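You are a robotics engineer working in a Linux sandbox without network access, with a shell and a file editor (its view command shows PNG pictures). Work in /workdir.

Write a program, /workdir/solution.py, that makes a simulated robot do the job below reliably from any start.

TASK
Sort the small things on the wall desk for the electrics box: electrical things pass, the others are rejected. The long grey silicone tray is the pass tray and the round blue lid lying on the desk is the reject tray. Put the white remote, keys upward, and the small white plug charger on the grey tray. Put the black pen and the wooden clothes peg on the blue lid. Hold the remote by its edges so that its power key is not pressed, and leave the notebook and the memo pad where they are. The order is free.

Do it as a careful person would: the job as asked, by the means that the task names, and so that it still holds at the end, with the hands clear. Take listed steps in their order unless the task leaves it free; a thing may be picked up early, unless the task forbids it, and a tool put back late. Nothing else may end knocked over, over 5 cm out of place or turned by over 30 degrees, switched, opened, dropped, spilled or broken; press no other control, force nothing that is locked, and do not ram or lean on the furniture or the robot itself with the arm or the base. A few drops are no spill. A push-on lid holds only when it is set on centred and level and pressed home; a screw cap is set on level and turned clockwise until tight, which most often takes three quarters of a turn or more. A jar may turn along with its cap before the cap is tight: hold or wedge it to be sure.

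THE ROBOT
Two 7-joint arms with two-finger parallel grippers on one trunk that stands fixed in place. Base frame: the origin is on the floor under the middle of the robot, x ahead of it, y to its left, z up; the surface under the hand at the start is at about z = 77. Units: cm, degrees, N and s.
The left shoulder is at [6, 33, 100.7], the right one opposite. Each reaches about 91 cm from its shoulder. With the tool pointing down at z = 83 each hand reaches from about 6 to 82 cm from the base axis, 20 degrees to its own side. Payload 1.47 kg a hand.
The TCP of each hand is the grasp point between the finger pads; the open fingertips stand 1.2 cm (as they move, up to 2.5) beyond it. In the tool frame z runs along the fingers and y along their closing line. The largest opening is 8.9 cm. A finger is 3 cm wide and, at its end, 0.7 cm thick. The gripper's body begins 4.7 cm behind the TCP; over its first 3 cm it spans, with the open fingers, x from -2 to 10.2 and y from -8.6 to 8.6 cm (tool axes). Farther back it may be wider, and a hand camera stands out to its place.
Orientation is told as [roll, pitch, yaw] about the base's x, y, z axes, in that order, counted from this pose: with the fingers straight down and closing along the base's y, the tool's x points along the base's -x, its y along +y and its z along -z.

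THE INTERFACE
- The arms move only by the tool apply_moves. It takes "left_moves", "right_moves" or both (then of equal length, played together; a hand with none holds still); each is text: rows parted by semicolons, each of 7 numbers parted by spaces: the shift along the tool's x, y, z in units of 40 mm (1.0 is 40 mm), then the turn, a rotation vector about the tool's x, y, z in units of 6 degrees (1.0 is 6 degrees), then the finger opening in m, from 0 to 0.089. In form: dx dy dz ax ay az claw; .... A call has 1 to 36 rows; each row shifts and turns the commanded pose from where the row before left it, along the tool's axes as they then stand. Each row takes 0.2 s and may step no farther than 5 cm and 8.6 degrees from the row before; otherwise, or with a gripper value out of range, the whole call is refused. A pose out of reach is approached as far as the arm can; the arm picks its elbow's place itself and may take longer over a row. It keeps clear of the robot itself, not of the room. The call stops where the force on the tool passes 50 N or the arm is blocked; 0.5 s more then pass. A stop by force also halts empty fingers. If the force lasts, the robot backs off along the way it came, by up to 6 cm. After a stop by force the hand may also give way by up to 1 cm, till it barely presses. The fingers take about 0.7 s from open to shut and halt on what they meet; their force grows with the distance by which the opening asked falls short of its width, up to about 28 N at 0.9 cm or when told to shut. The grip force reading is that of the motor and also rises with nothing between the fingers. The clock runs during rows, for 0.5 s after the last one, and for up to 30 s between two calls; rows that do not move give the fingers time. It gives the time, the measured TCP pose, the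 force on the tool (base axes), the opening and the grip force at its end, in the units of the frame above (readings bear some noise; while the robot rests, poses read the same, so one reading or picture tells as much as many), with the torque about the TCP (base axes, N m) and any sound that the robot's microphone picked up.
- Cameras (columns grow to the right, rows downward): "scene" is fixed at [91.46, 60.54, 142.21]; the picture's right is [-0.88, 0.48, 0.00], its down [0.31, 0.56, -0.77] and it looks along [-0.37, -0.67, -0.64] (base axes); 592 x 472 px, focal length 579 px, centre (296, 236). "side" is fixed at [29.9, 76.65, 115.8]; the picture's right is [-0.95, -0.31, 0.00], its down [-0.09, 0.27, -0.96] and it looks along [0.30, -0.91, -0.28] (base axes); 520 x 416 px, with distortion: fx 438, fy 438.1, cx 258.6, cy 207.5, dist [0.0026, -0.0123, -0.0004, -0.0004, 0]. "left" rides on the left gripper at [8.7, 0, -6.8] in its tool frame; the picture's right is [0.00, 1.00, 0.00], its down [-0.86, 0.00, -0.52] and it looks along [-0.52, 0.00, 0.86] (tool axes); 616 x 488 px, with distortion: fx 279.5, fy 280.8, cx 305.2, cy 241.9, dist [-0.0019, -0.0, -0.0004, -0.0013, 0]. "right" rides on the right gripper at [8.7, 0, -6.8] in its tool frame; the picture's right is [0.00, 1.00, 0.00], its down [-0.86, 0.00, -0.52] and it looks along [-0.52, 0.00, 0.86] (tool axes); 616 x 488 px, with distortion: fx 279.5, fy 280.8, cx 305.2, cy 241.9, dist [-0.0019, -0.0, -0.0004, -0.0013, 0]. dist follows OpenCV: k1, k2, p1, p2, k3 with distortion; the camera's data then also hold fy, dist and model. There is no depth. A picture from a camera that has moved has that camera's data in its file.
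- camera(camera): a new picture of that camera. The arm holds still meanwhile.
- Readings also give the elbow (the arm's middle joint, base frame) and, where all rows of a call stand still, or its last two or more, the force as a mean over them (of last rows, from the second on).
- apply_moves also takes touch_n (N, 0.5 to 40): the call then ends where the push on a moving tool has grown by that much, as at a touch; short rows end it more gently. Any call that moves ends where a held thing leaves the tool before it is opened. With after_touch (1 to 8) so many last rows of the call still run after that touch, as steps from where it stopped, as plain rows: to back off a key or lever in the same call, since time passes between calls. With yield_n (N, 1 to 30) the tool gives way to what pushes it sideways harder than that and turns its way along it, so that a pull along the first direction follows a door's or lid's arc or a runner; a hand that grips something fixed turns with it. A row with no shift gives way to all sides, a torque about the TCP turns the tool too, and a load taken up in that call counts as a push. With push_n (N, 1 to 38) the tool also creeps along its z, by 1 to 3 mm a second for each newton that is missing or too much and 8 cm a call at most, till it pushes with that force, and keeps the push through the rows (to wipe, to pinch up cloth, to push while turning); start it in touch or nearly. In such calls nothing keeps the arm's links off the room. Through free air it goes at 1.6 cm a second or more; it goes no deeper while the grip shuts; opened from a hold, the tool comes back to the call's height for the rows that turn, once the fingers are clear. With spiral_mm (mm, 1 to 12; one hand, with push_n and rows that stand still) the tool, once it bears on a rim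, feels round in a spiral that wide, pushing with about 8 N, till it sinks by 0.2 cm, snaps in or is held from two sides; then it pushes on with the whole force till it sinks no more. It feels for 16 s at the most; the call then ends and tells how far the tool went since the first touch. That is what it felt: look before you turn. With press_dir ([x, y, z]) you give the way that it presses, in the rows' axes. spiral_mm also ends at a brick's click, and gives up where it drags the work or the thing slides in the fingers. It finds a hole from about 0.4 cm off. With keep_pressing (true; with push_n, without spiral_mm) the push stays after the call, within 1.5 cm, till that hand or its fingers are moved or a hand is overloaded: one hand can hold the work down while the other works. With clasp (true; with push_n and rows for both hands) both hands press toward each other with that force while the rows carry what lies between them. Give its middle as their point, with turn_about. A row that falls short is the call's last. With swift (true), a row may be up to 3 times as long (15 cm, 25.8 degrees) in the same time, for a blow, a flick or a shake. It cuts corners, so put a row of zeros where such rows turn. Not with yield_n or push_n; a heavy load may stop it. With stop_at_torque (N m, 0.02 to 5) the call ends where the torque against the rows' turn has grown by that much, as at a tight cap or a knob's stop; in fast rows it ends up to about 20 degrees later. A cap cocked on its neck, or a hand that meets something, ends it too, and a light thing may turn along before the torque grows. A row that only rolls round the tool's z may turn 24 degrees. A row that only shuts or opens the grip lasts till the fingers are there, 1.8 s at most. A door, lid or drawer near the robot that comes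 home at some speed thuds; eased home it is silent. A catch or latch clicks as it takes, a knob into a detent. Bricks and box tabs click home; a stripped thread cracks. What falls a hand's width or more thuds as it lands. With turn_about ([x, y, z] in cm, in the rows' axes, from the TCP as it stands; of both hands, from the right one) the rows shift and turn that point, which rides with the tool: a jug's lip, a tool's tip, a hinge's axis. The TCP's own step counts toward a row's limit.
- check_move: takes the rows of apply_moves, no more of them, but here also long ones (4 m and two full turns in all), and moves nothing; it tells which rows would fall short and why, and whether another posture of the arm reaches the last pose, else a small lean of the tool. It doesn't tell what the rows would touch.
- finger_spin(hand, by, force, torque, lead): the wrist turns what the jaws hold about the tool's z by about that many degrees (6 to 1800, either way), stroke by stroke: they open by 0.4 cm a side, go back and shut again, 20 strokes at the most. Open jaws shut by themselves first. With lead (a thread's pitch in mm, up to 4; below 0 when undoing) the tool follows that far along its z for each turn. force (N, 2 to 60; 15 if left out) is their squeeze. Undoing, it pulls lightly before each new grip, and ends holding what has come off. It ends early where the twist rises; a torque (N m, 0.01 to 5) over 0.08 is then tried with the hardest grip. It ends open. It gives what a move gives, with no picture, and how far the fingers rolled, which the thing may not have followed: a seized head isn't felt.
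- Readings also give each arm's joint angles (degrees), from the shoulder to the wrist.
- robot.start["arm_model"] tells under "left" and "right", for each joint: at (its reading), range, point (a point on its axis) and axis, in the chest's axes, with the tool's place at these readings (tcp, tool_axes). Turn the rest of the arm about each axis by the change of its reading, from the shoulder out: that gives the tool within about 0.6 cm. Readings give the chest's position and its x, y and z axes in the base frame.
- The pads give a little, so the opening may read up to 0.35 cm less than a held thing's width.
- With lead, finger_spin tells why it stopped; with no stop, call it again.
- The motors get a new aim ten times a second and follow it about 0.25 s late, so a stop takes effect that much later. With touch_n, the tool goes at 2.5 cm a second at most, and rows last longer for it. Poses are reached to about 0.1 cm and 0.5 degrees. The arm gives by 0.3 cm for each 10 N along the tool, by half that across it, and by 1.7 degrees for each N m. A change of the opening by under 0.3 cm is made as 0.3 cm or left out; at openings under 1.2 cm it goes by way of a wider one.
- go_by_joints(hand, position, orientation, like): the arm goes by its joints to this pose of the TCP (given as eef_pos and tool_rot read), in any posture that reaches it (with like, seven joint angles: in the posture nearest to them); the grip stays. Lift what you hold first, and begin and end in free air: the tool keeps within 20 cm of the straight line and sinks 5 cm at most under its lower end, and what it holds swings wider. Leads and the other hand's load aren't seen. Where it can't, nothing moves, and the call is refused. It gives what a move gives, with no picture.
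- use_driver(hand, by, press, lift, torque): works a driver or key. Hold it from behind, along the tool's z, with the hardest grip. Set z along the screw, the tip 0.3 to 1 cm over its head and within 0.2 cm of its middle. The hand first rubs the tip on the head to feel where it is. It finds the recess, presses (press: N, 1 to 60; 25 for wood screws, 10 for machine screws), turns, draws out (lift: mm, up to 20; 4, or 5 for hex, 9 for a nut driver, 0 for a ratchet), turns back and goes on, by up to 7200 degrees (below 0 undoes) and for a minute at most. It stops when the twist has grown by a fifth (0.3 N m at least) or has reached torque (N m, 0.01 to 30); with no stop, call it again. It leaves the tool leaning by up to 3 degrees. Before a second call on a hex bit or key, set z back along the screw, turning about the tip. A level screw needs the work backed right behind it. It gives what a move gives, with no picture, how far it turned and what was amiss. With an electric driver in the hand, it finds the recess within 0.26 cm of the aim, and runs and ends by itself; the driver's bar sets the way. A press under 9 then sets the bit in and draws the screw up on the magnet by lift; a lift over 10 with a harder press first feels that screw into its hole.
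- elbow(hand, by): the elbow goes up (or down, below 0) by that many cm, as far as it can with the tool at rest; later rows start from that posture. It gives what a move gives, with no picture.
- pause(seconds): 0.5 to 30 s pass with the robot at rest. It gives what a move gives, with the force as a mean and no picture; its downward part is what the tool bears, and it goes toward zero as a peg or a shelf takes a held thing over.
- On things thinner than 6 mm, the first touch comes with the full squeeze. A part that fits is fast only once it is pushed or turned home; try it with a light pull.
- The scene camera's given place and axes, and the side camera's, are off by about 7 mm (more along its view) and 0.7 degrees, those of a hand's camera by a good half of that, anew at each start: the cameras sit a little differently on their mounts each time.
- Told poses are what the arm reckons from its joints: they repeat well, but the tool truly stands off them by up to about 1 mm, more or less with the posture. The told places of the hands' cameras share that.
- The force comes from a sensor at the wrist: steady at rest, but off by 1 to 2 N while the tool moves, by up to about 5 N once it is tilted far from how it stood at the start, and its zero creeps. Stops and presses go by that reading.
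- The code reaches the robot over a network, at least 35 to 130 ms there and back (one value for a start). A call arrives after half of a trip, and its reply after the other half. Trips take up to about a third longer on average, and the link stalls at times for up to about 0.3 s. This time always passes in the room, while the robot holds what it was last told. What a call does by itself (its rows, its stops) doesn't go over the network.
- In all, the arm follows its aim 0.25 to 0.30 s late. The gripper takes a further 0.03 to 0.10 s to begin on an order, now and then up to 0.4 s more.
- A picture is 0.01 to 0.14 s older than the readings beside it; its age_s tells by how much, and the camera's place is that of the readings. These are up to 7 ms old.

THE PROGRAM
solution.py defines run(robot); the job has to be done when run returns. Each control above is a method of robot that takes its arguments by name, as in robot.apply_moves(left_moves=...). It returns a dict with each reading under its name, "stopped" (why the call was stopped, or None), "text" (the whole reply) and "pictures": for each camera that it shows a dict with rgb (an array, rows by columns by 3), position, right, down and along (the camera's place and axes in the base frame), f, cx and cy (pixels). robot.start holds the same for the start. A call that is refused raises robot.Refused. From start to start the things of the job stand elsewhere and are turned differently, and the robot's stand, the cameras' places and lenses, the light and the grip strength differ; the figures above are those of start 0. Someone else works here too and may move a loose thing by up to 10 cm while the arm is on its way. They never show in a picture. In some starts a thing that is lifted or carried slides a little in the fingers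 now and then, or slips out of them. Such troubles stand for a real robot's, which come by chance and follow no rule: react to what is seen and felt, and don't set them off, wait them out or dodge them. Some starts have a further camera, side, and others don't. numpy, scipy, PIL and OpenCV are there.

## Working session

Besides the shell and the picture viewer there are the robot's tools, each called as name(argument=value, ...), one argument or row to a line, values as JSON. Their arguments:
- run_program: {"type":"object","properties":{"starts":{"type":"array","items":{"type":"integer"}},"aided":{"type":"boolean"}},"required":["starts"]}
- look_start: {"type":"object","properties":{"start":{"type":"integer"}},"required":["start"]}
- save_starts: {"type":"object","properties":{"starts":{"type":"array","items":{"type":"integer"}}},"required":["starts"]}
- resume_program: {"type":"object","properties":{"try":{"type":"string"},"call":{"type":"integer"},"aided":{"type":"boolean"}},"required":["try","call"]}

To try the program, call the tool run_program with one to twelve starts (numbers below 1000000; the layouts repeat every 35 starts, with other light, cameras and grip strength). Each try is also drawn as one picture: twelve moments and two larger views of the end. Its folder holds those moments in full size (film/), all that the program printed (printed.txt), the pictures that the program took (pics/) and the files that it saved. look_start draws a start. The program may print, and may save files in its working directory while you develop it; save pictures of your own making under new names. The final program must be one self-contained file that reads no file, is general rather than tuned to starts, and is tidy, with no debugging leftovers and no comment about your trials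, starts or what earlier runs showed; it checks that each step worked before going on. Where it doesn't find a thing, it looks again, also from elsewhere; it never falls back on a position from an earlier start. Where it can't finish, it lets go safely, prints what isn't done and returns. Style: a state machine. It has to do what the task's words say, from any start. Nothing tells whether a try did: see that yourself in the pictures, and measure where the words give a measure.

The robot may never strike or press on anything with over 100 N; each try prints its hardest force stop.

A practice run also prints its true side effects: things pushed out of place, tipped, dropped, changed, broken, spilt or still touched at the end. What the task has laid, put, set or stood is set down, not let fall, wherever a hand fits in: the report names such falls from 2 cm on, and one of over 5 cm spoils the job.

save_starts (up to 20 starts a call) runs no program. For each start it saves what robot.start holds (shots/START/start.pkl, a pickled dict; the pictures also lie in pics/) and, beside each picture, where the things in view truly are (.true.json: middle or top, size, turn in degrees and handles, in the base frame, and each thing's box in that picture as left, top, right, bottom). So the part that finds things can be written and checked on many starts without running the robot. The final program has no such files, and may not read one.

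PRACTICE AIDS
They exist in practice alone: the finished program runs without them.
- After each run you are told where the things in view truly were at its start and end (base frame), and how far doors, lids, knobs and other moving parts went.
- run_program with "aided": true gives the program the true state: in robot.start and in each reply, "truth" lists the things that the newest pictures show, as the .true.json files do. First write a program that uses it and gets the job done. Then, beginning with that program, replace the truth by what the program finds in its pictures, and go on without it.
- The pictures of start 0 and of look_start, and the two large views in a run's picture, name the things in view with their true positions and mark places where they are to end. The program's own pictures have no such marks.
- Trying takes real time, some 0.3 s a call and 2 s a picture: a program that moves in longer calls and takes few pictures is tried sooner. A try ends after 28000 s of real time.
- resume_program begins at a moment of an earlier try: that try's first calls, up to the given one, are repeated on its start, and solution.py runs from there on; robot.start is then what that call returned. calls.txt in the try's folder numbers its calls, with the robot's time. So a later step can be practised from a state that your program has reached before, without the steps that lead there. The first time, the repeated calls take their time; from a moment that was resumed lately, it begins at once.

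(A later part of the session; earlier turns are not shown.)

run_program(
  starts=[4,6,10,17],
  aided=true,
)

```text
start 4: the program ran to its end; ended at 176 s after 73 calls; force stops 0; side effects: none; picture: runs/005_start4/film.png
truly, at the start (base frame, cm): air conditioner remote middle [57.8, 10.8, 79.1], turned -45.0 degrees; silicone iron rest middle [44.6, -10.7, 77.6], turned 45.0 degrees; pen middle [65.2, 10.5, 78.7], turned -55.0 degrees; blue tub lid middle [71.1, -10.3, 77.5], turned -45.0 degrees; clothes peg middle [64.2, -30.4, 77.5], turned 18.0 degrees; plug charger middle [92.5, 25.6, 78.2], turned 107.0 degrees; peg jaw middle [64.4, -29.6, 77.5], turned to -0.0 degrees (shut 0.0, open 15.0); memo pad middle [57.8, -1.2, 78.6], turned -69.0 degrees; power key middle [57.5, 10.4, 80.2], slid to -0.0 (shut 0.0, open 0.2); notebook middle [61.5, 7.1, 77.6], turned -51.0 degrees; right desk drawer middle [62.7, 2.9, 68.0], slid to 0.0 (shut 0.0, open 28.0)
truly, at the end (base frame, cm): air conditioner remote middle [42.5, -8.6, 78.5], turned -135.0 degrees; silicone iron rest middle [44.6, -10.7, 77.6], turned 45.0 degrees; pen middle [71.1, -10.1, 78.4], turned -61.0 degrees; blue tub lid middle [71.2, -10.3, 77.5], turned -45.0 degrees; clothes peg middle [69.6, -7.7, 78.4], turned 29.0 degrees; plug charger middle [51.6, -16.1, 78.8], turned 44.0 degrees; power key middle [42.1, -8.3, 79.6], slid to -0.0 (shut 0.0, open 0.2)
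truly, parts that move: peg jaw turns from 0 (shut) to 15 (open) degrees: -0 at the start, -0 to -0 on the way, -0 at the end; power key slides from 0 (shut) to 2 (open) mm: -0 at the start, -0 to -0 on the way, -0 at the end; right desk drawer slides from 0 (shut) to 280 (open) mm: 0 at the start, 0 to 0 on the way, 0 at the end; left desk drawer slides from 0 (shut) to 280 (open) mm: 0 at the start, 0 to 0 on the way, 0 at the end
[61.8, -6.8, 79.0] 61.0 20 [76.9, 81.1]
== charger right 90 8.4 [ 61.7  -7.   79.7 -29.    0.   10. ] 7.7
   . 58 146.0 left 24 [26.99, 40.93, 106.14] [0.0, 0.2, -179.9] F [0.0, 0.0, -0.4] gap 8.88 0.0 q [130.0, 54.5, -163.2, 140.8, 13.7, 92.3, -39.3] 
   . 59 151.1 right 22 [61.17, -7.81, 85.64] [-9.9, 0.3, 151.1] F [-0.4, 0.1, 0.0] gap 8.39 0.1 q [33.7, 27.9, -12.4, 101.0, 16.6, 44.7, 40.8] 
  TRUE plug charger [61.8, -6.8, 79.0] 61.0 20 [76.9, 81.1]
   . 61 156.7 right 31 [61.7, -6.99, 79.55] [-10.1, -0.1, 151.1] F [-1.1, -0.2, 1.0] gap 8.39 0.1 q [34.0, 35.4, -11.9, 100.2, 21.0, 38.7, 37.9] STOP stopped in row 25 (right hand): the force on the tool changed by as much as was asked; the commanded pose now lies on the row's line, as far along as the tool got
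  touch True tips over support 0.41 planned 0.54
   . 62 157.6 right 1 [61.59, -6.99, 80.05] [-10.1, -0.1, 151.1] F [-0.4, 0.1, -0.3] gap 8.39 0.1 q [34.2, 34.7, -12.2, 100.4, 20.7, 39.2, 38.2] 
   . 63 159.2 right 4 [61.67, -6.95, 80.35] [-10.4, -0.2, 150.8] F [-0.1, 1.2, 2.6] gap 6.39 27.8 q [34.0, 34.4, -12.0, 100.4, 20.9, 39.2, 38.2] 
   . 64 160.5 right 3 [61.61, -7.05, 82.11] [-10.0, -0.2, 150.8] F [-0.5, 0.1, -0.7] gap 6.39 27.8 q [34.5, 32.6, -12.8, 99.9, 19.8, 41.7, 39.3] 
  TRUE plug charger [62.1, -6.9, 80.8] 54.0 20 [78.7, 83.0]
   . 66 164.0 right 13 [51.47, -16.62, 83.45] [-10.0, 0.0, 135.2] F [-0.2, -0.1, -0.8] gap 6.39 28.3 q [38.3, 9.6, -19.4, 132.6, 15.1, 30.1, 51.7] 
  MOVED charger [61.4 -7.5] [ 51.3 -17.2] 61 39
  TRUE plug charger [52.0, -16.7, 82.2] 39.0 20 [80.0, 84.3]
   . 68 168.0 right 32 [51.4, -16.6, 80.89] [-9.9, 0.0, 134.8] F [-0.8, 0.4, 0.4] gap 6.23 24.4 q [37.4, 13.2, -17.9, 133.2, 18.5, 26.4, 49.5] STOP stopped in row 17 (right hand): the force on the tool changed by as much as was asked; the commanded pose now lies on the row's line, as far along as the tool got
  set touch True above plan 0.52
   . 69 169.9 right 4 [51.4, -16.6, 80.89] [-9.9, 0.0, 134.8] F [-0.4, 0.3, -0.3] gap 8.35 0.1 q [37.4, 13.2, -17.9, 133.2, 18.5, 26.4, 49.5] 
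   . 70 171.6 right 5 [50.62, -17.36, 86.79] [-9.9, 0.0, 134.7] F [-0.2, 0.4, -0.3] gap 8.35 0.1 q [38.4, 3.5, -20.4, 133.4, 9.9, 34.8, 55.6] 
  WANTED [ 51.  -17.1  77.6 405. ]
  MOVED charger [ 51.  -17.1] [ 51.  -16.7] 405 44
  TRUE plug charger [51.6, -16.1, 78.8] 44.0 0 [77.6, 80.0]
   . 72 176.0 right 18 [28.15, -31.12, 106.0] [-0.1, -0.1, -179.7] F [-0.3, 0.0, -0.3] gap 8.83 0.1 q [38.8, -56.1, -19.4, 140.9, -15.8, 93.5, 26.5]

start 6: the program ran to its end; ended at 127 s after 55 calls; force stops 0; side effects: none; picture: runs/005_start6/film.png
truly, at the start (base frame, cm): air conditioner remote middle [56.6, 26.6, 79.1], turned -45.0 degrees; silicone iron rest middle [43.3, 5.2, 77.6], turned 45.0 degrees; pen middle [63.9, 26.3, 78.7], turned -55.0 degrees; blue tub lid middle [69.9, 5.5, 77.5], turned -45.0 degrees; clothes peg middle [58.4, -15.5, 77.5], turned -66.0 degrees; plug charger middle [91.1, 37.6, 78.2], turned 125.0 degrees; power key middle [56.2, 26.3, 80.2], slid to -0.0 (shut 0.0, open 0.2); notebook middle [60.2, 22.9, 77.6], turned -51.0 degrees; memo pad middle [56.6, 14.6, 78.6], turned -69.0 degrees; peg jaw middle [59.3, -15.7, 77.5], turned to -0.0 degrees (shut 0.0, open 15.0); right desk drawer middle [55.6, 17.1, 68.0], slid to 0.0 (shut 0.0, open 28.0)
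truly, at the end (base frame, cm): air conditioner remote middle [41.1, 7.3, 78.5], turned -135.0 degrees; silicone iron rest middle [43.3, 5.2, 77.6], turned 45.0 degrees; pen middle [69.9, 5.5, 78.4], turned -60.0 degrees; blue tub lid middle [69.9, 5.5, 77.5], turned -45.0 degrees; clothes peg middle [68.1, 8.9, 78.4], turned -141.0 degrees; plug charger middle [99.3, 42.2, 78.2], turned 123.0 degrees; power key middle [40.8, 7.6, 79.6], slid to -0.0 (shut 0.0, open 0.2)
truly, parts that move: power key slides from 0 (shut) to 2 (open) mm: -0 at the start, -0 to -0 on the way, -0 at the end; peg jaw turns from 0 (shut) to 15 (open) degrees: -0 at the start, -0 to 2.3 on the way, -0 at the end; right desk drawer slides from 0 (shut) to 280 (open) mm: 0 at the start, 0 to 0 on the way, 0 at the end; left desk drawer slides from 0 (shut) to 280 (open) mm: 0 at the start, 0 to 0 on the way, 0 at the end
, -36.4, 134.5, 6.4, 39.9, -13.6] 
  MOVED remote [56.6 26.6] [41.2  7.4] 45 -45
  TRUE air conditioner remote [41.2, 7.4, 81.7] -135.0 0 [80.7, 82.6]
   . 41 97.5 left 32 [41.16, 7.23, 80.02] [0.2, 0.0, 134.8] F [-0.1, -0.1, -0.9] gap 4.81 27.6 q [74.3, 12.8, -37.6, 135.3, 13.9, 35.3, -19.2] STOP stopped in row 22 (left hand): the force on the tool changed by as much as was asked; the commanded pose now lies on the row's line, as far along as the tool got
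  set touch True above plan 0.03
   . 42 99.1 left 4 [41.16, 7.23, 80.02] [0.2, 0.0, 134.9] F [0.1, 0.2, 0.0] gap 6.8 0.0 q [74.3, 12.8, -37.6, 135.3, 13.9, 35.3, -19.2] 
   . 43 100.8 left 5 [41.16, 7.31, 86.11] [0.2, 0.0, 134.8] F [0.3, 0.3, -0.5] gap 6.8 0.1 q [75.8, 3.0, -39.9, 133.1, 3.0, 44.6, -11.3] 
  WANTED [ 41.2   7.3  77.6 315. ]
  TRUE air conditioner remote [41.1, 7.3, 78.5] -135.0 0 [77.6, 79.5]
== charger left 90 8.4 [ 90.7  37.6  80.2  35.   45.  -10. ] 12.9
   . 45 106.4 left 21 [86.72, 35.93, 84.44] [14.2, 44.1, -134.9] F [0.2, -0.2, -0.3] gap 8.4 0.1 q [32.1, 71.2, -51.4, 68.6, 47.6, 18.7, 23.7] 
  TRUE plug charger [91.1, 37.6, 78.2] 125.0 0 [77.0, 79.4]
   . 47 112.9 left 32 [90.67, 37.66, 79.84] [13.9, 44.2, -135.2] F [0.6, 0.2, 0.6] gap 8.44 0.0 q [20.0, 84.6, -52.8, 44.7, 43.3, 24.2, 33.3] STOP stopped in row 28 (left hand): the force on the tool changed by as much as was asked; the commanded pose now lies on the row's line, as far along as the tool got
  touch True tips over support -0.02 planned 0.36
   . 48 114.0 left 1 [90.7, 37.67, 80.21] [14.0, 44.2, -135.1] F [0.2, 0.1, -0.3] gap 8.4 0.1 q [20.1, 84.2, -52.7, 45.0, 43.3, 24.3, 33.1] 
   . 49 116.0 left 4 [90.7, 37.64, 80.24] [14.1, 44.2, -135.1] F [0.2, 0.1, -0.2] gap 0.0 22.5 q [20.1, 84.2, -52.7, 45.0, 43.3, 24.3, 33.1] 
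   . 50 117.3 left 3 [90.72, 37.61, 82.26] [14.1, 44.2, -135.1] F [0.5, 0.1, -0.4] gap 0.0 22.6 q [20.9, 81.7, -52.7, 46.7, 43.0, 25.2, 32.1] 
  MOVED charger [91.6 36.9] [99.8 41.5] 125 123
  TRUE plug charger [99.3, 42.2, 78.2] 123.0 0 [77.0, 79.4]
  MISSED
   . 52 119.6 left 4 [90.72, 37.61, 82.24] [14.1, 44.2, -135.1] F [0.4, -0.1, -0.1] gap 8.44 0.0 q [20.9, 81.7, -52.6, 46.7, 43.0, 25.2, 32.1] 
   . 53 120.9 left 3 [87.48, 36.05, 85.72] [14.1, 44.2, -135.0] F [0.2, -0.1, -0.5] gap 8.44 0.0 q [30.7, 70.9, -51.5, 66.0, 44.9, 20.5, 25.6] 
NO PLAN charger
   . 54 127.1 left 25 [27.03, 41.14, 106.08] [-0.1, -0.1, 179.8] F [0.2, -0.2, -0.2] gap 8.88 0.1 q [123.9, 55.6, -160.0, 140.4, 16.3, 93.4, -43.7]

start 10: the program ran to its end; ended at 177 s after 74 calls; force stops 0; side effects: none; picture: runs/005_start10/film.png
truly, at the start (base frame, cm): air conditioner remote middle [57.6, 11.0, 79.1], turned -45.0 degrees; silicone iron rest middle [44.4, -10.4, 77.6], turned 45.0 degrees; pen middle [65.0, 10.7, 78.7], turned -55.0 degrees; blue tub lid middle [70.9, -10.1, 77.5], turned -45.0 degrees; clothes peg middle [65.6, -28.5, 77.5], turned -114.0 degrees; plug charger middle [73.5, 24.4, 78.2], turned 100.0 degrees; peg jaw middle [66.1, -29.3, 77.5], turned to -0.0 degrees (shut 0.0, open 15.0); power key middle [57.3, 10.6, 80.2], slid to -0.0 (shut 0.0, open 0.2); memo pad middle [57.6, -1.0, 78.6], turned -69.0 degrees; notebook middle [61.3, 7.3, 77.6], turned -51.0 degrees; right desk drawer middle [62.7, 2.9, 68.0], slid to 0.0 (shut 0.0, open 28.0)
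truly, at the end (base frame, cm): air conditioner remote middle [42.3, -8.3, 78.5], turned -135.0 degrees; silicone iron rest middle [44.4, -10.4, 77.6], turned 45.0 degrees; pen middle [71.0, -10.0, 78.4], turned -60.0 degrees; blue tub lid middle [70.9, -10.0, 77.5], turned -45.0 degrees; clothes peg middle [68.4, -7.4, 78.2], turned -149.0 degrees; plug charger middle [51.5, -16.1, 78.8], turned 45.0 degrees; power key middle [42.0, -8.0, 79.6], slid to -0.0 (shut 0.0, open 0.2)
truly, parts that move: peg jaw turns from 0 (shut) to 15 (open) degrees: -0 at the start, -0 to 3.1 on the way, -0 at the end; power key slides from 0 (shut) to 2 (open) mm: -0 at the start, -0 to -0 on the way, -0 at the end; right desk drawer slides from 0 (shut) to 280 (open) mm: 0 at the start, 0 to 0 on the way, 0 at the end; left desk drawer slides from 0 (shut) to 280 (open) mm: 0 at the start, 0 to 0 on the way, 0 at the end
 28.6, -15.0, 108.8, 10.2, 44.0, -3.0] 
   . 58 139.9 left 5 [42.34, -8.36, 86.03] [0.0, 0.0, 135.2] F [0.1, 0.2, 0.4] gap 6.8 0.0 q [62.8, 22.7, -15.8, 106.4, 7.6, 51.9, -1.3] 
  WANTED [ 42.3  -8.3  77.6 315. ]
  TRUE air conditioner remote [42.3, -8.3, 78.5] -135.0 0 [77.6, 79.5]
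== charger left 0.0 6.0 [ 73.6  23.6  79.5 -80.    0.    0. ] 1.9
   . 60 145.3 left 18 [73.79, 23.38, 85.49] [0.1, -0.2, 99.7] F [0.1, 0.1, 0.7] gap 6.0 0.1 q [16.1, 52.0, -14.6, 59.2, 12.1, 70.2, -77.5] 
  TRUE plug charger [73.5, 24.4, 78.2] 100.0 0 [77.0, 79.4]
   . 62 151.9 left 31 [73.65, 23.64, 79.03] [-0.2, 0.1, 100.2] F [-0.2, 0.1, 1.3] gap 6.05 0.0 q [15.8, 55.3, -13.4, 64.3, 12.6, 61.6, -77.8] STOP stopped in row 30 (left hand): the force on the tool changed by as much as was asked; the commanded pose now lies on the row's line, as far along as the tool got
  touch True tips over support -0.07 planned 0.44
   . 63 152.8 left 1 [73.66, 23.49, 79.55] [-0.1, 0.0, 99.9] F [-0.2, 0.2, 0.8] gap 6.0 0.0 q [15.8, 55.1, -13.4, 63.6, 12.3, 62.5, -77.7] 
   . 64 154.6 left 4 [73.59, 23.55, 79.54] [-0.1, -0.1, 99.9] F [-0.3, 0.2, 0.5] gap 3.6 28.0 q [15.9, 54.9, -13.4, 63.9, 12.3, 62.4, -77.8] 
   . 65 155.8 left 3 [73.64, 23.56, 81.51] [-0.1, 0.0, 99.9] F [-0.1, 0.0, 0.5] gap 3.6 27.9 q [15.8, 53.5, -13.4, 63.2, 11.9, 64.5, -77.5] 
  TRUE plug charger [73.5, 24.5, 80.2] 100.0 0 [79.0, 81.4]
   . 67 163.4 left 35 [50.76, -16.75, 83.29] [0.2, 0.0, 45.3] F [0.3, 0.4, 0.2] gap 3.6 27.3 q [46.6, 48.1, 2.3, 68.5, -1.9, 63.7, -85.8] 
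  MOVED charger [73.6 23.6] [ 50.9 -16.7] 100 46
  TRUE plug charger [51.5, -16.1, 82.0] 46.0 0 [80.7, 83.2]
   . 69 168.6 left 32 [50.82, -16.79, 80.12] [-0.2, -0.1, 44.7] F [0.1, 0.1, 1.0] gap 3.6 28.0 q [47.8, 50.0, 0.4, 70.5, -0.6, 59.3, -86.9] STOP stopped in row 23 (left hand): the force on the tool changed by as much as was asked; the commanded pose now lies on the row's line, as far along as the tool got
  set touch True above plan -0.00
   . 70 170.2 left 4 [50.82, -16.79, 80.12] [-0.2, -0.1, 44.7] F [0.0, 0.2, 0.5] gap 6.0 0.0 q [47.8, 50.0, 0.4, 70.5, -0.6, 59.3, -86.9] 
   . 71 171.7 left 5 [50.76, -16.75, 86.2] [-0.3, -0.1, 44.7] F [-0.1, 0.1, 0.3] gap 6.0 0.0 q [47.4, 45.9, 1.0, 67.5, -0.9, 66.4, -86.8] 
  WANTED [ 50.8 -16.8  77.6 405. ]
  TRUE plug charger [51.5, -16.1, 78.8] 45.0 0 [77.6, 80.0]
   . 73 177.4 left 25 [27.11, 40.97, 105.98] [0.2, -0.2, 180.0] F [0.1, -0.2, 0.5] gap 8.88 0.1 q [10.2, -54.4, -18.0, 140.7, -14.4, 92.5, -1.2]

start 17: the program ran to its end; ended at 147 s after 62 calls; force stops 0; side effects: none; picture: runs/005_start17/film.png
truly, at the start (base frame, cm): air conditioner remote middle [57.9, 13.8, 79.1], turned -45.0 degrees; silicone iron rest middle [44.7, -7.6, 77.6], turned 45.0 degrees; pen middle [65.3, 13.5, 78.7], turned -55.0 degrees; blue tub lid middle [71.2, -7.3, 77.5], turned -45.0 degrees; clothes peg middle [68.4, -19.9, 77.5], turned -31.0 degrees; plug charger middle [85.8, 23.8, 78.2], turned 142.0 degrees; memo pad middle [57.9, 1.8, 78.6], turned -69.0 degrees; power key middle [57.6, 13.4, 80.2], slid to -0.0 (shut 0.0, open 0.2); peg jaw middle [69.2, -19.5, 77.5], turned to -0.0 degrees (shut 0.0, open 15.0); notebook middle [61.6, 10.1, 77.6], turned -51.0 degrees; right desk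 drawer middle [62.7, 10.0, 68.0], slid to 0.0 (shut 0.0, open 28.0)
truly, at the end (base frame, cm): air conditioner remote middle [42.6, -5.3, 78.5], turned -135.0 degrees; silicone iron rest middle [44.7, -7.6, 77.6], turned 45.0 degrees; pen middle [71.3, -7.1, 78.4], turned -60.0 degrees; blue tub lid middle [71.3, -7.2, 77.5], turned -45.0 degrees; clothes peg middle [73.0, -10.5, 78.4], turned 30.0 degrees; plug charger middle [50.5, -14.5, 78.8], turned -136.0 degrees; power key middle [42.2, -5.0, 79.6], slid to -0.0 (shut 0.0, open 0.2)
truly, parts that move: power key slides from 0 (shut) to 2 (open) mm: -0 at the start, -0 to -0 on the way, -0 at the end; peg jaw turns from 0 (shut) to 15 (open) degrees: -0 at the start, -0 to -0 on the way, -0 at the end; right desk drawer slides from 0 (shut) to 280 (open) mm: 0 at the start, 0 to 0 on the way, 0 at the end; left desk drawer slides from 0 (shut) to 280 (open) mm: 0 at the start, 0 to 0 on the way, 0 at the end
 
  WANTED [ 42.6  -5.5  77.6 315. ]
  TRUE air conditioner remote [42.6, -5.3, 78.5] -135.0 0 [77.6, 79.5]
== charger left 0.0 6.0 [ 86.   23.5  80.2 -38.   30.    5. ] 3.6
   . 47 113.8 left 20 [83.24, 25.06, 85.25] [-5.8, 30.1, 139.1] F [-0.6, -0.1, 1.3] gap 6.01 0.1 q [1.9, 52.0, 2.9, 69.1, 20.3, 32.8, -50.9] 
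  TRUE plug charger [85.8, 23.8, 78.2] 142.0 0 [77.0, 79.4]
   . 49 120.0 left 31 [86.01, 23.39, 79.89] [-5.4, 29.7, 139.3] F [-0.5, 0.0, 2.2] gap 6.04 0.4 q [3.5, 65.8, 2.4, 52.9, 18.5, 35.2, -48.0] STOP stopped in row 27 (left hand): the force on the tool changed by as much as was asked; the commanded pose now lies on the row's line, as far along as the tool got
  touch True tips over support 0.04 planned 0.29
   . 50 120.8 left 1 [85.95, 23.45, 80.19] [-6.2, 29.8, 138.8] F [-0.7, 0.1, 1.3] gap 6.01 0.0 q [3.7, 64.9, 2.2, 54.3, 18.4, 34.2, -48.2] 
   . 51 122.5 left 4 [85.98, 23.41, 80.24] [-6.2, 29.8, 138.8] F [-0.8, -0.1, 1.5] gap 3.72 27.7 q [3.7, 64.9, 2.2, 54.3, 18.4, 34.2, -48.2] 
   . 52 123.7 left 3 [85.99, 23.43, 82.28] [-6.3, 29.8, 138.8] F [-0.7, -0.1, 0.5] gap 3.64 28.2 q [3.8, 62.9, 1.9, 54.6, 18.0, 35.8, -47.5] 
  TRUE plug charger [85.8, 23.8, 80.2] 141.0 3 [78.9, 81.5]
   . 54 131.6 left 36 [51.87, -13.38, 83.89] [-5.8, 29.8, -140.1] F [0.0, -0.7, 0.1] gap 3.64 28.2 q [82.5, 62.9, -51.2, 64.7, 15.0, 72.5, 86.0] 
   . 55 132.9 left 3 [50.86, -14.45, 83.91] [-5.7, 29.8, -137.9] F [-0.4, -0.6, 0.1] gap 3.64 28.1 q [81.9, 64.2, -50.8, 60.8, 15.4, 76.0, 89.0] 
  MOVED charger [86.5 23.3] [ 51.1 -13.9] 142 -136
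  TRUE plug charger [50.5, -14.5, 81.9] -136.0 2 [80.6, 83.1]
   . 57 137.7 left 32 [50.9, -14.43, 80.89] [-5.7, 29.8, -137.9] F [-0.2, -0.5, 0.9] gap 3.64 28.3 q [81.6, 66.3, -49.6, 61.7, 15.9, 73.1, 90.0] STOP stopped in row 21 (left hand): the force on the tool changed by as much as was asked; the commanded pose now lies on the row's line, as far along as the tool got
  set touch True above plan 0.13
   . 58 139.3 left 4 [50.9, -14.43, 80.9] [-5.6, 29.8, -137.9] F [-0.3, -0.7, 0.4] gap 6.04 0.0 q [81.6, 66.3, -49.6, 61.7, 15.9, 73.1, 90.0] 
   . 59 140.9 left 5 [49.12, -16.87, 86.16] [-5.6, 29.8, -137.9] F [-0.2, -0.8, 0.4] gap 6.04 0.1 q [80.4, 65.2, -49.5, 52.1, 14.5, 82.6, 91.4] 
  WANTED [ 51.1 -14.   77.6 585. ]
  TRUE plug charger [50.5, -14.5, 78.8] -136.0 0 [77.6, 80.0]
   . 61 146.7 left 25 [26.81, 40.91, 106.04] [-0.2, 0.1, -179.9] F [-0.1, -0.4, 0.3] gap 8.88 0.0 q [132.3, 54.4, -164.3, 141.2, 12.6, 92.0, -37.8]
```

```bash
cd /workdir/runs; cut -c1-230 005_start4/printed.txt | sed -n 20,100p; cat 005_start6/calls.txt | cut -c1-150 | tail -20
```

```text
   . 18 50.6 right 5 [70.58, -11.46, 86.88] [-5.2, 10.1, -151.3] F [-0.3, -0.2, -0.2] gap 2.76 0.1 q [17.2, 40.5, -1.1, 78.1, 9.9, 53.1, -18.1] 
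  WANTED [ 71.1 -10.3  77.9 210. ]
  TRUE pen [71.1, -10.2, 78.4] -61.0 0 [77.9, 78.9]
== peg right 0.0 3.2 [ 63.8 -29.4  80.5  18.   30.  -15. ] 5.7
   . 20 54.2 right 10 [60.58, -29.05, 85.53] [17.5, 28.8, -153.4] F [-0.6, 0.8, -0.3] gap 3.15 0.0 q [33.4, 14.2, -31.1, 137.4, -19.6, -2.5, 3.1] 
  TRUE clothes peg [64.2, -30.4, 77.5] 18.0 0 [77.0, 78.0]
   . 22 59.7 right 31 [63.82, -29.39, 80.31] [17.4, 28.8, -153.5] F [-0.5, 0.6, 0.4] gap 3.15 0.1 q [23.3, 26.4, -21.7, 130.2, -16.8, -8.0, 1.8] STOP stopped in row 24 (right hand): the force on the tool changed by as much as was 
  touch True tips over support -0.07 planned 0.10
   . 23 60.7 right 1 [63.84, -29.42, 80.46] [17.0, 28.9, -153.3] F [-0.5, 0.7, -0.2] gap 3.15 0.0 q [21.3, 26.0, -19.9, 130.2, -17.3, -7.9, 1.4] 
   . 24 62.5 right 4 [63.84, -29.37, 80.41] [17.0, 29.0, -153.3] F [-1.8, 0.5, 3.9] gap 1.31 28.1 q [21.5, 26.1, -20.0, 130.2, -17.2, -8.0, 1.4] 
   . 25 64.0 right 3 [63.77, -29.39, 82.22] [17.0, 28.9, -153.3] F [-0.4, 0.7, -0.4] gap 1.31 28.1 q [21.1, 22.9, -19.5, 130.6, -17.6, -5.3, 0.9] 
  TRUE clothes peg [64.1, -30.3, 79.3] 18.0 4 [78.8, 79.9]
   . 27 68.7 right 20 [69.05, -6.74, 84.11] [17.2, 28.8, -141.6] F [-0.6, 0.8, -0.2] gap 1.29 27.1 q [36.1, 34.9, -14.7, 104.7, -15.6, 10.3, 6.9] 
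  MOVED peg [ 64.1 -30. ] [69.3 -7.3] 18 30
  TRUE clothes peg [69.5, -7.6, 81.2] 30.0 6 [80.7, 81.8]
   . 29 73.5 right 32 [69.07, -6.8, 81.43] [17.2, 28.8, -141.6] F [-0.6, 0.6, 0.3] gap 1.29 28.1 q [36.4, 38.3, -15.4, 104.5, -15.7, 7.2, 8.0] STOP stopped in row 20 (right hand): the force on the tool changed by as much as was as
  set touch True above plan 0.26
   . 30 75.1 right 4 [69.05, -6.81, 81.62] [17.2, 28.8, -141.6] F [-0.8, 0.7, 0.0] gap 3.15 0.0 q [36.4, 38.0, -15.3, 104.6, -15.7, 7.4, 8.0] 
   . 31 76.8 right 5 [65.77, -7.19, 86.68] [17.2, 28.9, -141.6] F [-0.5, 0.2, -0.3] gap 3.15 0.1 q [40.4, 27.3, -18.0, 112.7, -17.7, 10.2, 9.2] 
  WANTED [69.4 -7.4 77.9 30. ]
  TRUE clothes peg [69.6, -7.7, 78.4] 29.0 0 [77.9, 78.9]
== remote left 0.0 6.8 [57.8 10.8 80.6 45.   0.   0. ] 0.6
   . 33 81.9 right 20 [28.02, -31.01, 105.94] [0.1, 0.1, -179.8] F [-0.2, 0.1, -0.1] gap 8.88 0.1 q [35.1, -55.4, -17.0, 141.4, -14.1, 92.7, 24.3] 
   . 34 87.0 left 19 [57.84, 10.82, 86.61] [-0.1, 0.1, -135.0] F [-0.1, 0.5, -0.1] gap 6.81 0.1 q [25.7, 23.8, -2.9, 102.6, 1.3, 53.6, 67.3] 
  TRUE air conditioner remote [57.8, 10.8, 79.1] -45.0 0 [78.2, 80.1]
   . 36 93.7 left 31 [57.9, 10.78, 80.15] [0.0, 0.1, -135.0] F [-0.2, 0.4, 0.6] gap 6.81 0.0 q [25.6, 29.9, -2.6, 105.0, 1.7, 45.2, 67.0] STOP stopped in row 30 (left hand): the force on the tool changed by as much as was asked; t
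  touch True tips over support 0.05 planned 0.49
   . 37 94.7 left 1 [57.71, 10.86, 80.65] [0.3, -0.1, -135.0] F [-0.3, 0.9, -0.2] gap 6.81 0.1 q [25.4, 28.9, -2.5, 105.7, 2.0, 45.2, 66.7] 
   . 38 96.6 left 4 [57.79, 10.85, 80.61] [0.2, -0.2, -135.1] F [-0.1, 0.6, 0.0] gap 4.81 27.8 q [25.3, 29.0, -2.5, 105.5, 2.1, 45.4, 66.6] 
   . 39 97.8 left 3 [57.78, 10.86, 82.66] [0.3, -0.2, -135.1] F [-0.1, 0.5, -1.1] gap 4.81 28.0 q [25.4, 27.0, -2.6, 105.0, 2.0, 47.9, 66.7] 
  TRUE air conditioner remote [57.8, 10.9, 81.2] -45.0 0 [80.2, 82.1]
   . 41 103.8 left 26 [42.49, -8.6, 83.14] [-0.2, -0.1, 135.1] F [-0.2, 0.6, -1.0] gap 4.81 27.5 q [32.6, 26.2, 18.0, 106.8, -10.6, 48.7, 11.1] 
  MOVED remote [57.8 10.8] [42.5 -8.6] 45 -45
  TRUE air conditioner remote [42.5, -8.6, 81.7] -135.0 0 [80.7, 82.6]
   . 43 108.6 left 32 [42.42, -8.56, 80.03] [-0.1, -0.1, 135.1] F [-0.2, 0.4, -0.2] gap 4.81 27.5 q [33.2, 29.3, 17.1, 107.8, -12.0, 44.8, 12.0] STOP stopped in row 20 (left hand): the force on the tool changed by as much as was a
  set touch True above plan 0.04
   . 44 110.3 left 4 [42.44, -8.57, 80.13] [-0.1, -0.1, 135.1] F [-0.1, 0.4, -0.2] gap 6.81 0.1 q [33.2, 29.2, 17.2, 107.8, -11.9, 44.9, 11.9] 
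   . 45 111.9 left 5 [42.4, -8.54, 86.13] [-0.1, -0.1, 135.1] F [-0.1, 0.3, -0.4] gap 6.81 0.0 q [32.1, 23.3, 18.7, 105.7, -9.3, 52.6, 10.2] 
  WANTED [ 42.5  -8.6  77.6 315. ]
  TRUE air conditioner remote [42.5, -8.6, 78.5] -135.0 0 [77.6, 79.5]
== charger left 90 8.4 [92.1 25.6 79.8 17.  55.  -5. ] 14.0
   . 47 117.8 left 23 [87.45, 24.28, 82.93] [8.8, 54.5, -156.0] F [-0.5, 0.4, -0.6] gap 8.39 0.0 q [30.5, 66.9, -36.7, 73.2, -1.4, -1.8, 49.8] 
  TRUE plug charger [92.5, 25.6, 78.2] 107.0 0 [77.0, 79.4]
   . 49 124.0 left 31 [92.2, 25.65, 79.48] [8.6, 54.5, -156.1] F [-0.7, 0.5, 0.8] gap 8.44 0.2 q [19.0, 82.3, -33.4, 44.2, -0.9, 8.4, 48.9] STOP stopped in row 27 (left hand): the force on the tool changed by as much as was asked;
  touch True tips over support 0.03 planned 0.37
   . 50 125.0 left 1 [92.08, 25.61, 79.87] [8.9, 54.9, -155.5] F [-0.6, 0.3, 0.4] gap 8.39 0.1 q [19.9, 81.5, -34.3, 45.9, -0.8, 7.6, 49.8] 
   . 51 126.9 left 4 [92.07, 25.6, 79.88] [8.9, 54.9, -155.5] F [-0.5, 0.5, 0.1] gap 6.23 27.3 q [19.9, 81.5, -34.3, 46.0, -0.8, 7.6, 49.7] 
   . 52 128.2 left 3 [92.1, 25.63, 81.85] [8.9, 54.9, -155.5] F [-0.5, 0.3, -0.6] gap 6.23 27.9 q [20.5, 78.3, -33.4, 48.6, -1.0, 7.9, 48.4] 
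  TRUE plug charger [92.5, 25.7, 80.2] 107.0 0 [79.0, 81.4]
   . 54 135.9 left 36 [58.18, -9.12, 83.45] [8.4, 54.9, 153.3] F [-0.5, 0.8, -0.5] gap 0.0 22.3 q [58.5, 41.8, -25.3, 118.6, -13.5, -34.2, 32.0] STOP stopped in row 35 (left hand): the held thing left the tool; the commanded pose 
TROUBLE the left hand did not arrive: stopped in row 35 (left hand): the held thing left the tool; the commanded pose is now the measured one
   . 55 137.9 left 4 [58.15, -9.16, 83.46] [8.4, 54.9, 153.3] F [-0.5, 0.5, -0.2] gap 8.39 0.1 q [58.5, 41.8, -25.3, 118.6, -13.6, -34.2, 32.1] 
   . 56 139.2 left 3 [58.14, -9.1, 87.44] [8.5, 54.9, 153.4] F [-0.4, 0.5, -0.4] gap 8.39 0.0 q [58.1, 35.2, -25.0, 120.1, -15.7, -29.7, 31.5] 
  MOVED charger [92.7 24.8] [61.4 -7.5] 107 61
  TRUE plug charger [61.8, -6.8, 79.0] 61.0 20 [76.9, 81.1]
== charger right 90 8.4 [ 61.7  -7.   79.7 -29.    0.   10. ] 7.7
   . 58 146.0 left 24 [26.99, 40.93, 106.14] [0.0, 0.2, -179.9] F [0.0, 0.0, -0.4] gap 8.88 0.0 q [130.0, 54.5, -163.2, 140.8, 13.7, 92.3, -39.3] 
   . 59 151.1 right 22 [61.17, -7.81, 85.64] [-9.9, 0.3, 151.1] F [-0.4, 0.1, 0.0] gap 8.39 0.1 q [33.7, 27.9, -12.4, 101.0, 16.6, 44.7, 40.8] 
  TRUE plug charger [61.8, -6.8, 79.0] 61.0 20 [76.9, 81.1]
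   . 61 156.7 right 31 [61.7, -6.99, 79.55] [-10.1, -0.1, 151.1] F [-1.1, -0.2, 1.0] gap 8.39 0.1 q [34.0, 35.4, -11.9, 100.2, 21.0, 38.7, 37.9] STOP stopped in row 25 (right hand): the force on the tool changed by as much as was 
  touch True tips over support 0.41 planned 0.54
   . 62 157.6 right 1 [61.59, -6.99, 80.05] [-10.1, -0.1, 151.1] F [-0.4, 0.1, -0.3] gap 8.39 0.1 q [34.2, 34.7, -12.2, 100.4, 20.7, 39.2, 38.2] 
   . 63 159.2 right 4 [61.67, -6.95, 80.35] [-10.4, -0.2, 150.8] F [-0.1, 1.2, 2.6] gap 6.39 27.8 q [34.0, 34.4, -12.0, 100.4, 20.9, 39.2, 38.2] 
   . 64 160.5 right 3 [61.61, -7.05, 82.11] [-10.0, -0.2, 150.8] F [-0.5, 0.1, -0.7] gap 6.39 27.8 q [34.5, 32.6, -12.8, 99.9, 19.8, 41.7, 39.3] 
  TRUE plug charger [62.1, -6.9, 80.8] 54.0 20 [78.7, 83.0]
   . 66 164.0 right 13 [51.47, -16.62, 83.45] [-10.0, 0.0, 135.2] F [-0.2, -0.1, -0.8] gap 6.39 28.3 q [38.3, 9.6, -19.4, 132.6, 15.1, 30.1, 51.7] 
  MOVED charger [61.4 -7.5] [ 51.3 -17.2] 61 39
  TRUE plug charger [52.0, -16.7, 82.2] 39.0 20 [80.0, 84.3]
   . 68 168.0 right 32 [51.4, -16.6, 80.89] [-9.9, 0.0, 134.8] F [-0.8, 0.4, 0.4] gap 6.23 24.4 q [37.4, 13.2, -17.9, 133.2, 18.5, 26.4, 49.5] STOP stopped in row 17 (right hand): the force on the tool changed by as much as was as
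  set touch True above plan 0.52
   . 69 169.9 right 4 [51.4, -16.6, 80.89] [-9.9, 0.0, 134.8] F [-0.4, 0.3, -0.3] gap 8.35 0.1 q [37.4, 13.2, -17.9, 133.2, 18.5, 26.4, 49.5] 
   . 70 171.6 right 5 [50.62, -17.36, 86.79] [-9.9, 0.0, 134.7] F [-0.2, 0.4, -0.3] gap 8.35 0.1 q [38.4, 3.5, -20.4, 133.4, 9.9, 34.8, 55.6] 
  WANTED [ 51.  -17.1  77.6 405. ]
  MOVED charger [ 51.  -17.1] [ 51.  -16.7] 405 44
  TRUE plug charger [51.6, -16.1, 78.8] 44.0 0 [77.6, 80.0]
   . 72 176.0 right 18 [28.15, -31.12, 106.0] [-0.1, -0.1, -179.7] F [-0.3, 0.0, -0.3] gap 8.83 0.1 q [38.8, -56.1, -19.4, 140.9, -15.8, 93.5, 26.5] 
36 84.8 s apply_moves
37 86.1 s apply_moves
38 86.3 s camera
39 92.3 s apply_moves
40 92.4 s camera
41 97.5 s apply_moves
42 99.1 s apply_moves
43 100.8 s apply_moves
44 101.0 s camera
45 106.4 s apply_moves
46 106.6 s camera
47 112.9 s apply_moves
48 114.0 s apply_moves
49 116.0 s apply_moves
50 117.3 s apply_moves
51 117.5 s camera
52 119.6 s apply_moves
53 120.9 s apply_moves
54 127.1 s apply_moves
55 127.2 s camera
```

View /workdir/runs/005_start4/film.png

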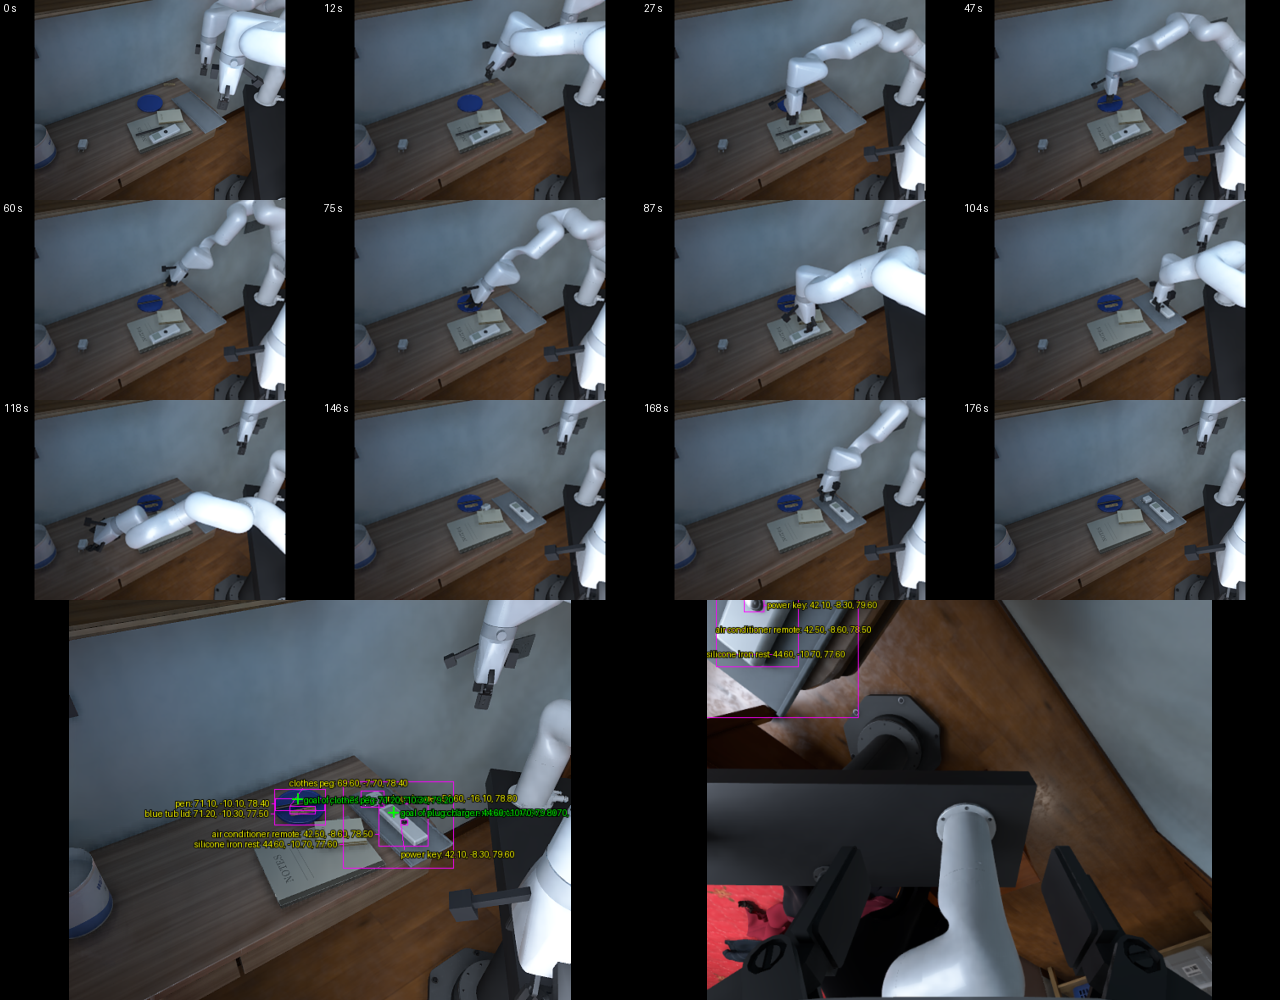

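```bash
cd /workdir; cp solution.py dev/sol_exp1.py; cat > solution.py <<'E'
def run(robot):
    def show(tag):
        r=robot.camera(camera='left')
        print(tag,[(t['name'],t['centre'],t['yaw'],t['tilt']) for t in r['truth'] if 'charger' in t['name']])
    show('before')
    for g in (.075,.068,.064,.061,.058,.05):
        r=robot.apply_moves(left_moves=f'0 0 0 0 0 0 {g};0 0 0 0 0 0 {g}')
        show(f"{g} {r['left_finger_gap']} {r['left_grip_force']}")
E
```

```text
(no output)
```

resume_program(
  try="005_start6",
  call=48,
  aided=true,
)

```text
start 6: the program ran to its end; ended at 122 s after 13 calls; force stops 0; side effects: none; picture: runs/006_start6/film.png
truly, at the start (base frame, cm): air conditioner remote middle [56.6, 26.6, 79.1], turned -45.0 degrees; silicone iron rest middle [43.3, 5.2, 77.6], turned 45.0 degrees; pen middle [63.9, 26.3, 78.7], turned -55.0 degrees; blue tub lid middle [69.9, 5.5, 77.5], turned -45.0 degrees; clothes peg middle [58.4, -15.5, 77.5], turned -66.0 degrees; plug charger middle [91.1, 37.6, 78.2], turned 125.0 degrees; power key middle [56.2, 26.3, 80.2], slid to -0.0 (shut 0.0, open 0.2); notebook middle [60.2, 22.9, 77.6], turned -51.0 degrees; memo pad middle [56.6, 14.6, 78.6], turned -69.0 degrees; peg jaw middle [59.3, -15.7, 77.5], turned to -0.0 degrees (shut 0.0, open 15.0); right desk drawer middle [55.6, 17.1, 68.0], slid to 0.0 (shut 0.0, open 28.0)
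truly, at the end (base frame, cm): air conditioner remote middle [41.1, 7.3, 78.5], turned -135.0 degrees; silicone iron rest middle [43.3, 5.2, 77.6], turned 45.0 degrees; pen middle [69.9, 5.5, 78.4], turned -60.0 degrees; blue tub lid middle [69.9, 5.5, 77.5], turned -45.0 degrees; clothes peg middle [68.1, 8.9, 78.4], turned -141.0 degrees; plug charger middle [99.3, 42.2, 78.2], turned 123.0 degrees; left desk drawer middle [96.3, 57.8, 68.0], slid to 0.0 (shut 0.0, open 28.0); notebook middle [60.2, 22.9, 77.6], turned -51.0 degrees; peg jaw middle [68.2, 8.0, 78.4], turned to -0.0 degrees (shut 0.0, open 15.0); memo pad middle [56.6, 14.6, 78.6], turned -69.0 degrees; right desk drawer middle [55.6, 17.1, 68.0], slid to 0.0 (shut 0.0, open 28.0)
truly, parts that move: power key slides from 0 (shut) to 2 (open) mm: -0 at the start, -0 to -0 on the way, -0 at the end; peg jaw turns from 0 (shut) to 15 (open) degrees: -0 at the start, -0 to 2.3 on the way, -0 at the end; right desk drawer slides from 0 (shut) to 280 (open) mm: 0 at the start, 0 to 0 on the way, 0 at the end; left desk drawer slides from 0 (shut) to 280 (open) mm: 0 at the start, 0 to 0 on the way, 0 at the end
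before [('plug charger', [99.3, 42.2, 78.2], 123.0, 0)]
0.075 7.52 0.1 [('plug charger', [99.3, 42.2, 78.2], 123.0, 0)]
0.068 6.85 0.1 [('plug charger', [99.3, 42.2, 78.2], 123.0, 0)]
0.064 6.45 0.0 [('plug charger', [99.3, 42.2, 78.2], 123.0, 0)]
0.061 6.11 0.1 [('plug charger', [99.3, 42.2, 78.2], 123.0, 0)]
0.058 5.84 0.1 [('plug charger', [99.3, 42.2, 78.2], 123.0, 0)]
0.05 5.04 0.1 [('plug charger', [99.3, 42.2, 78.2], 123.0, 0)]
```

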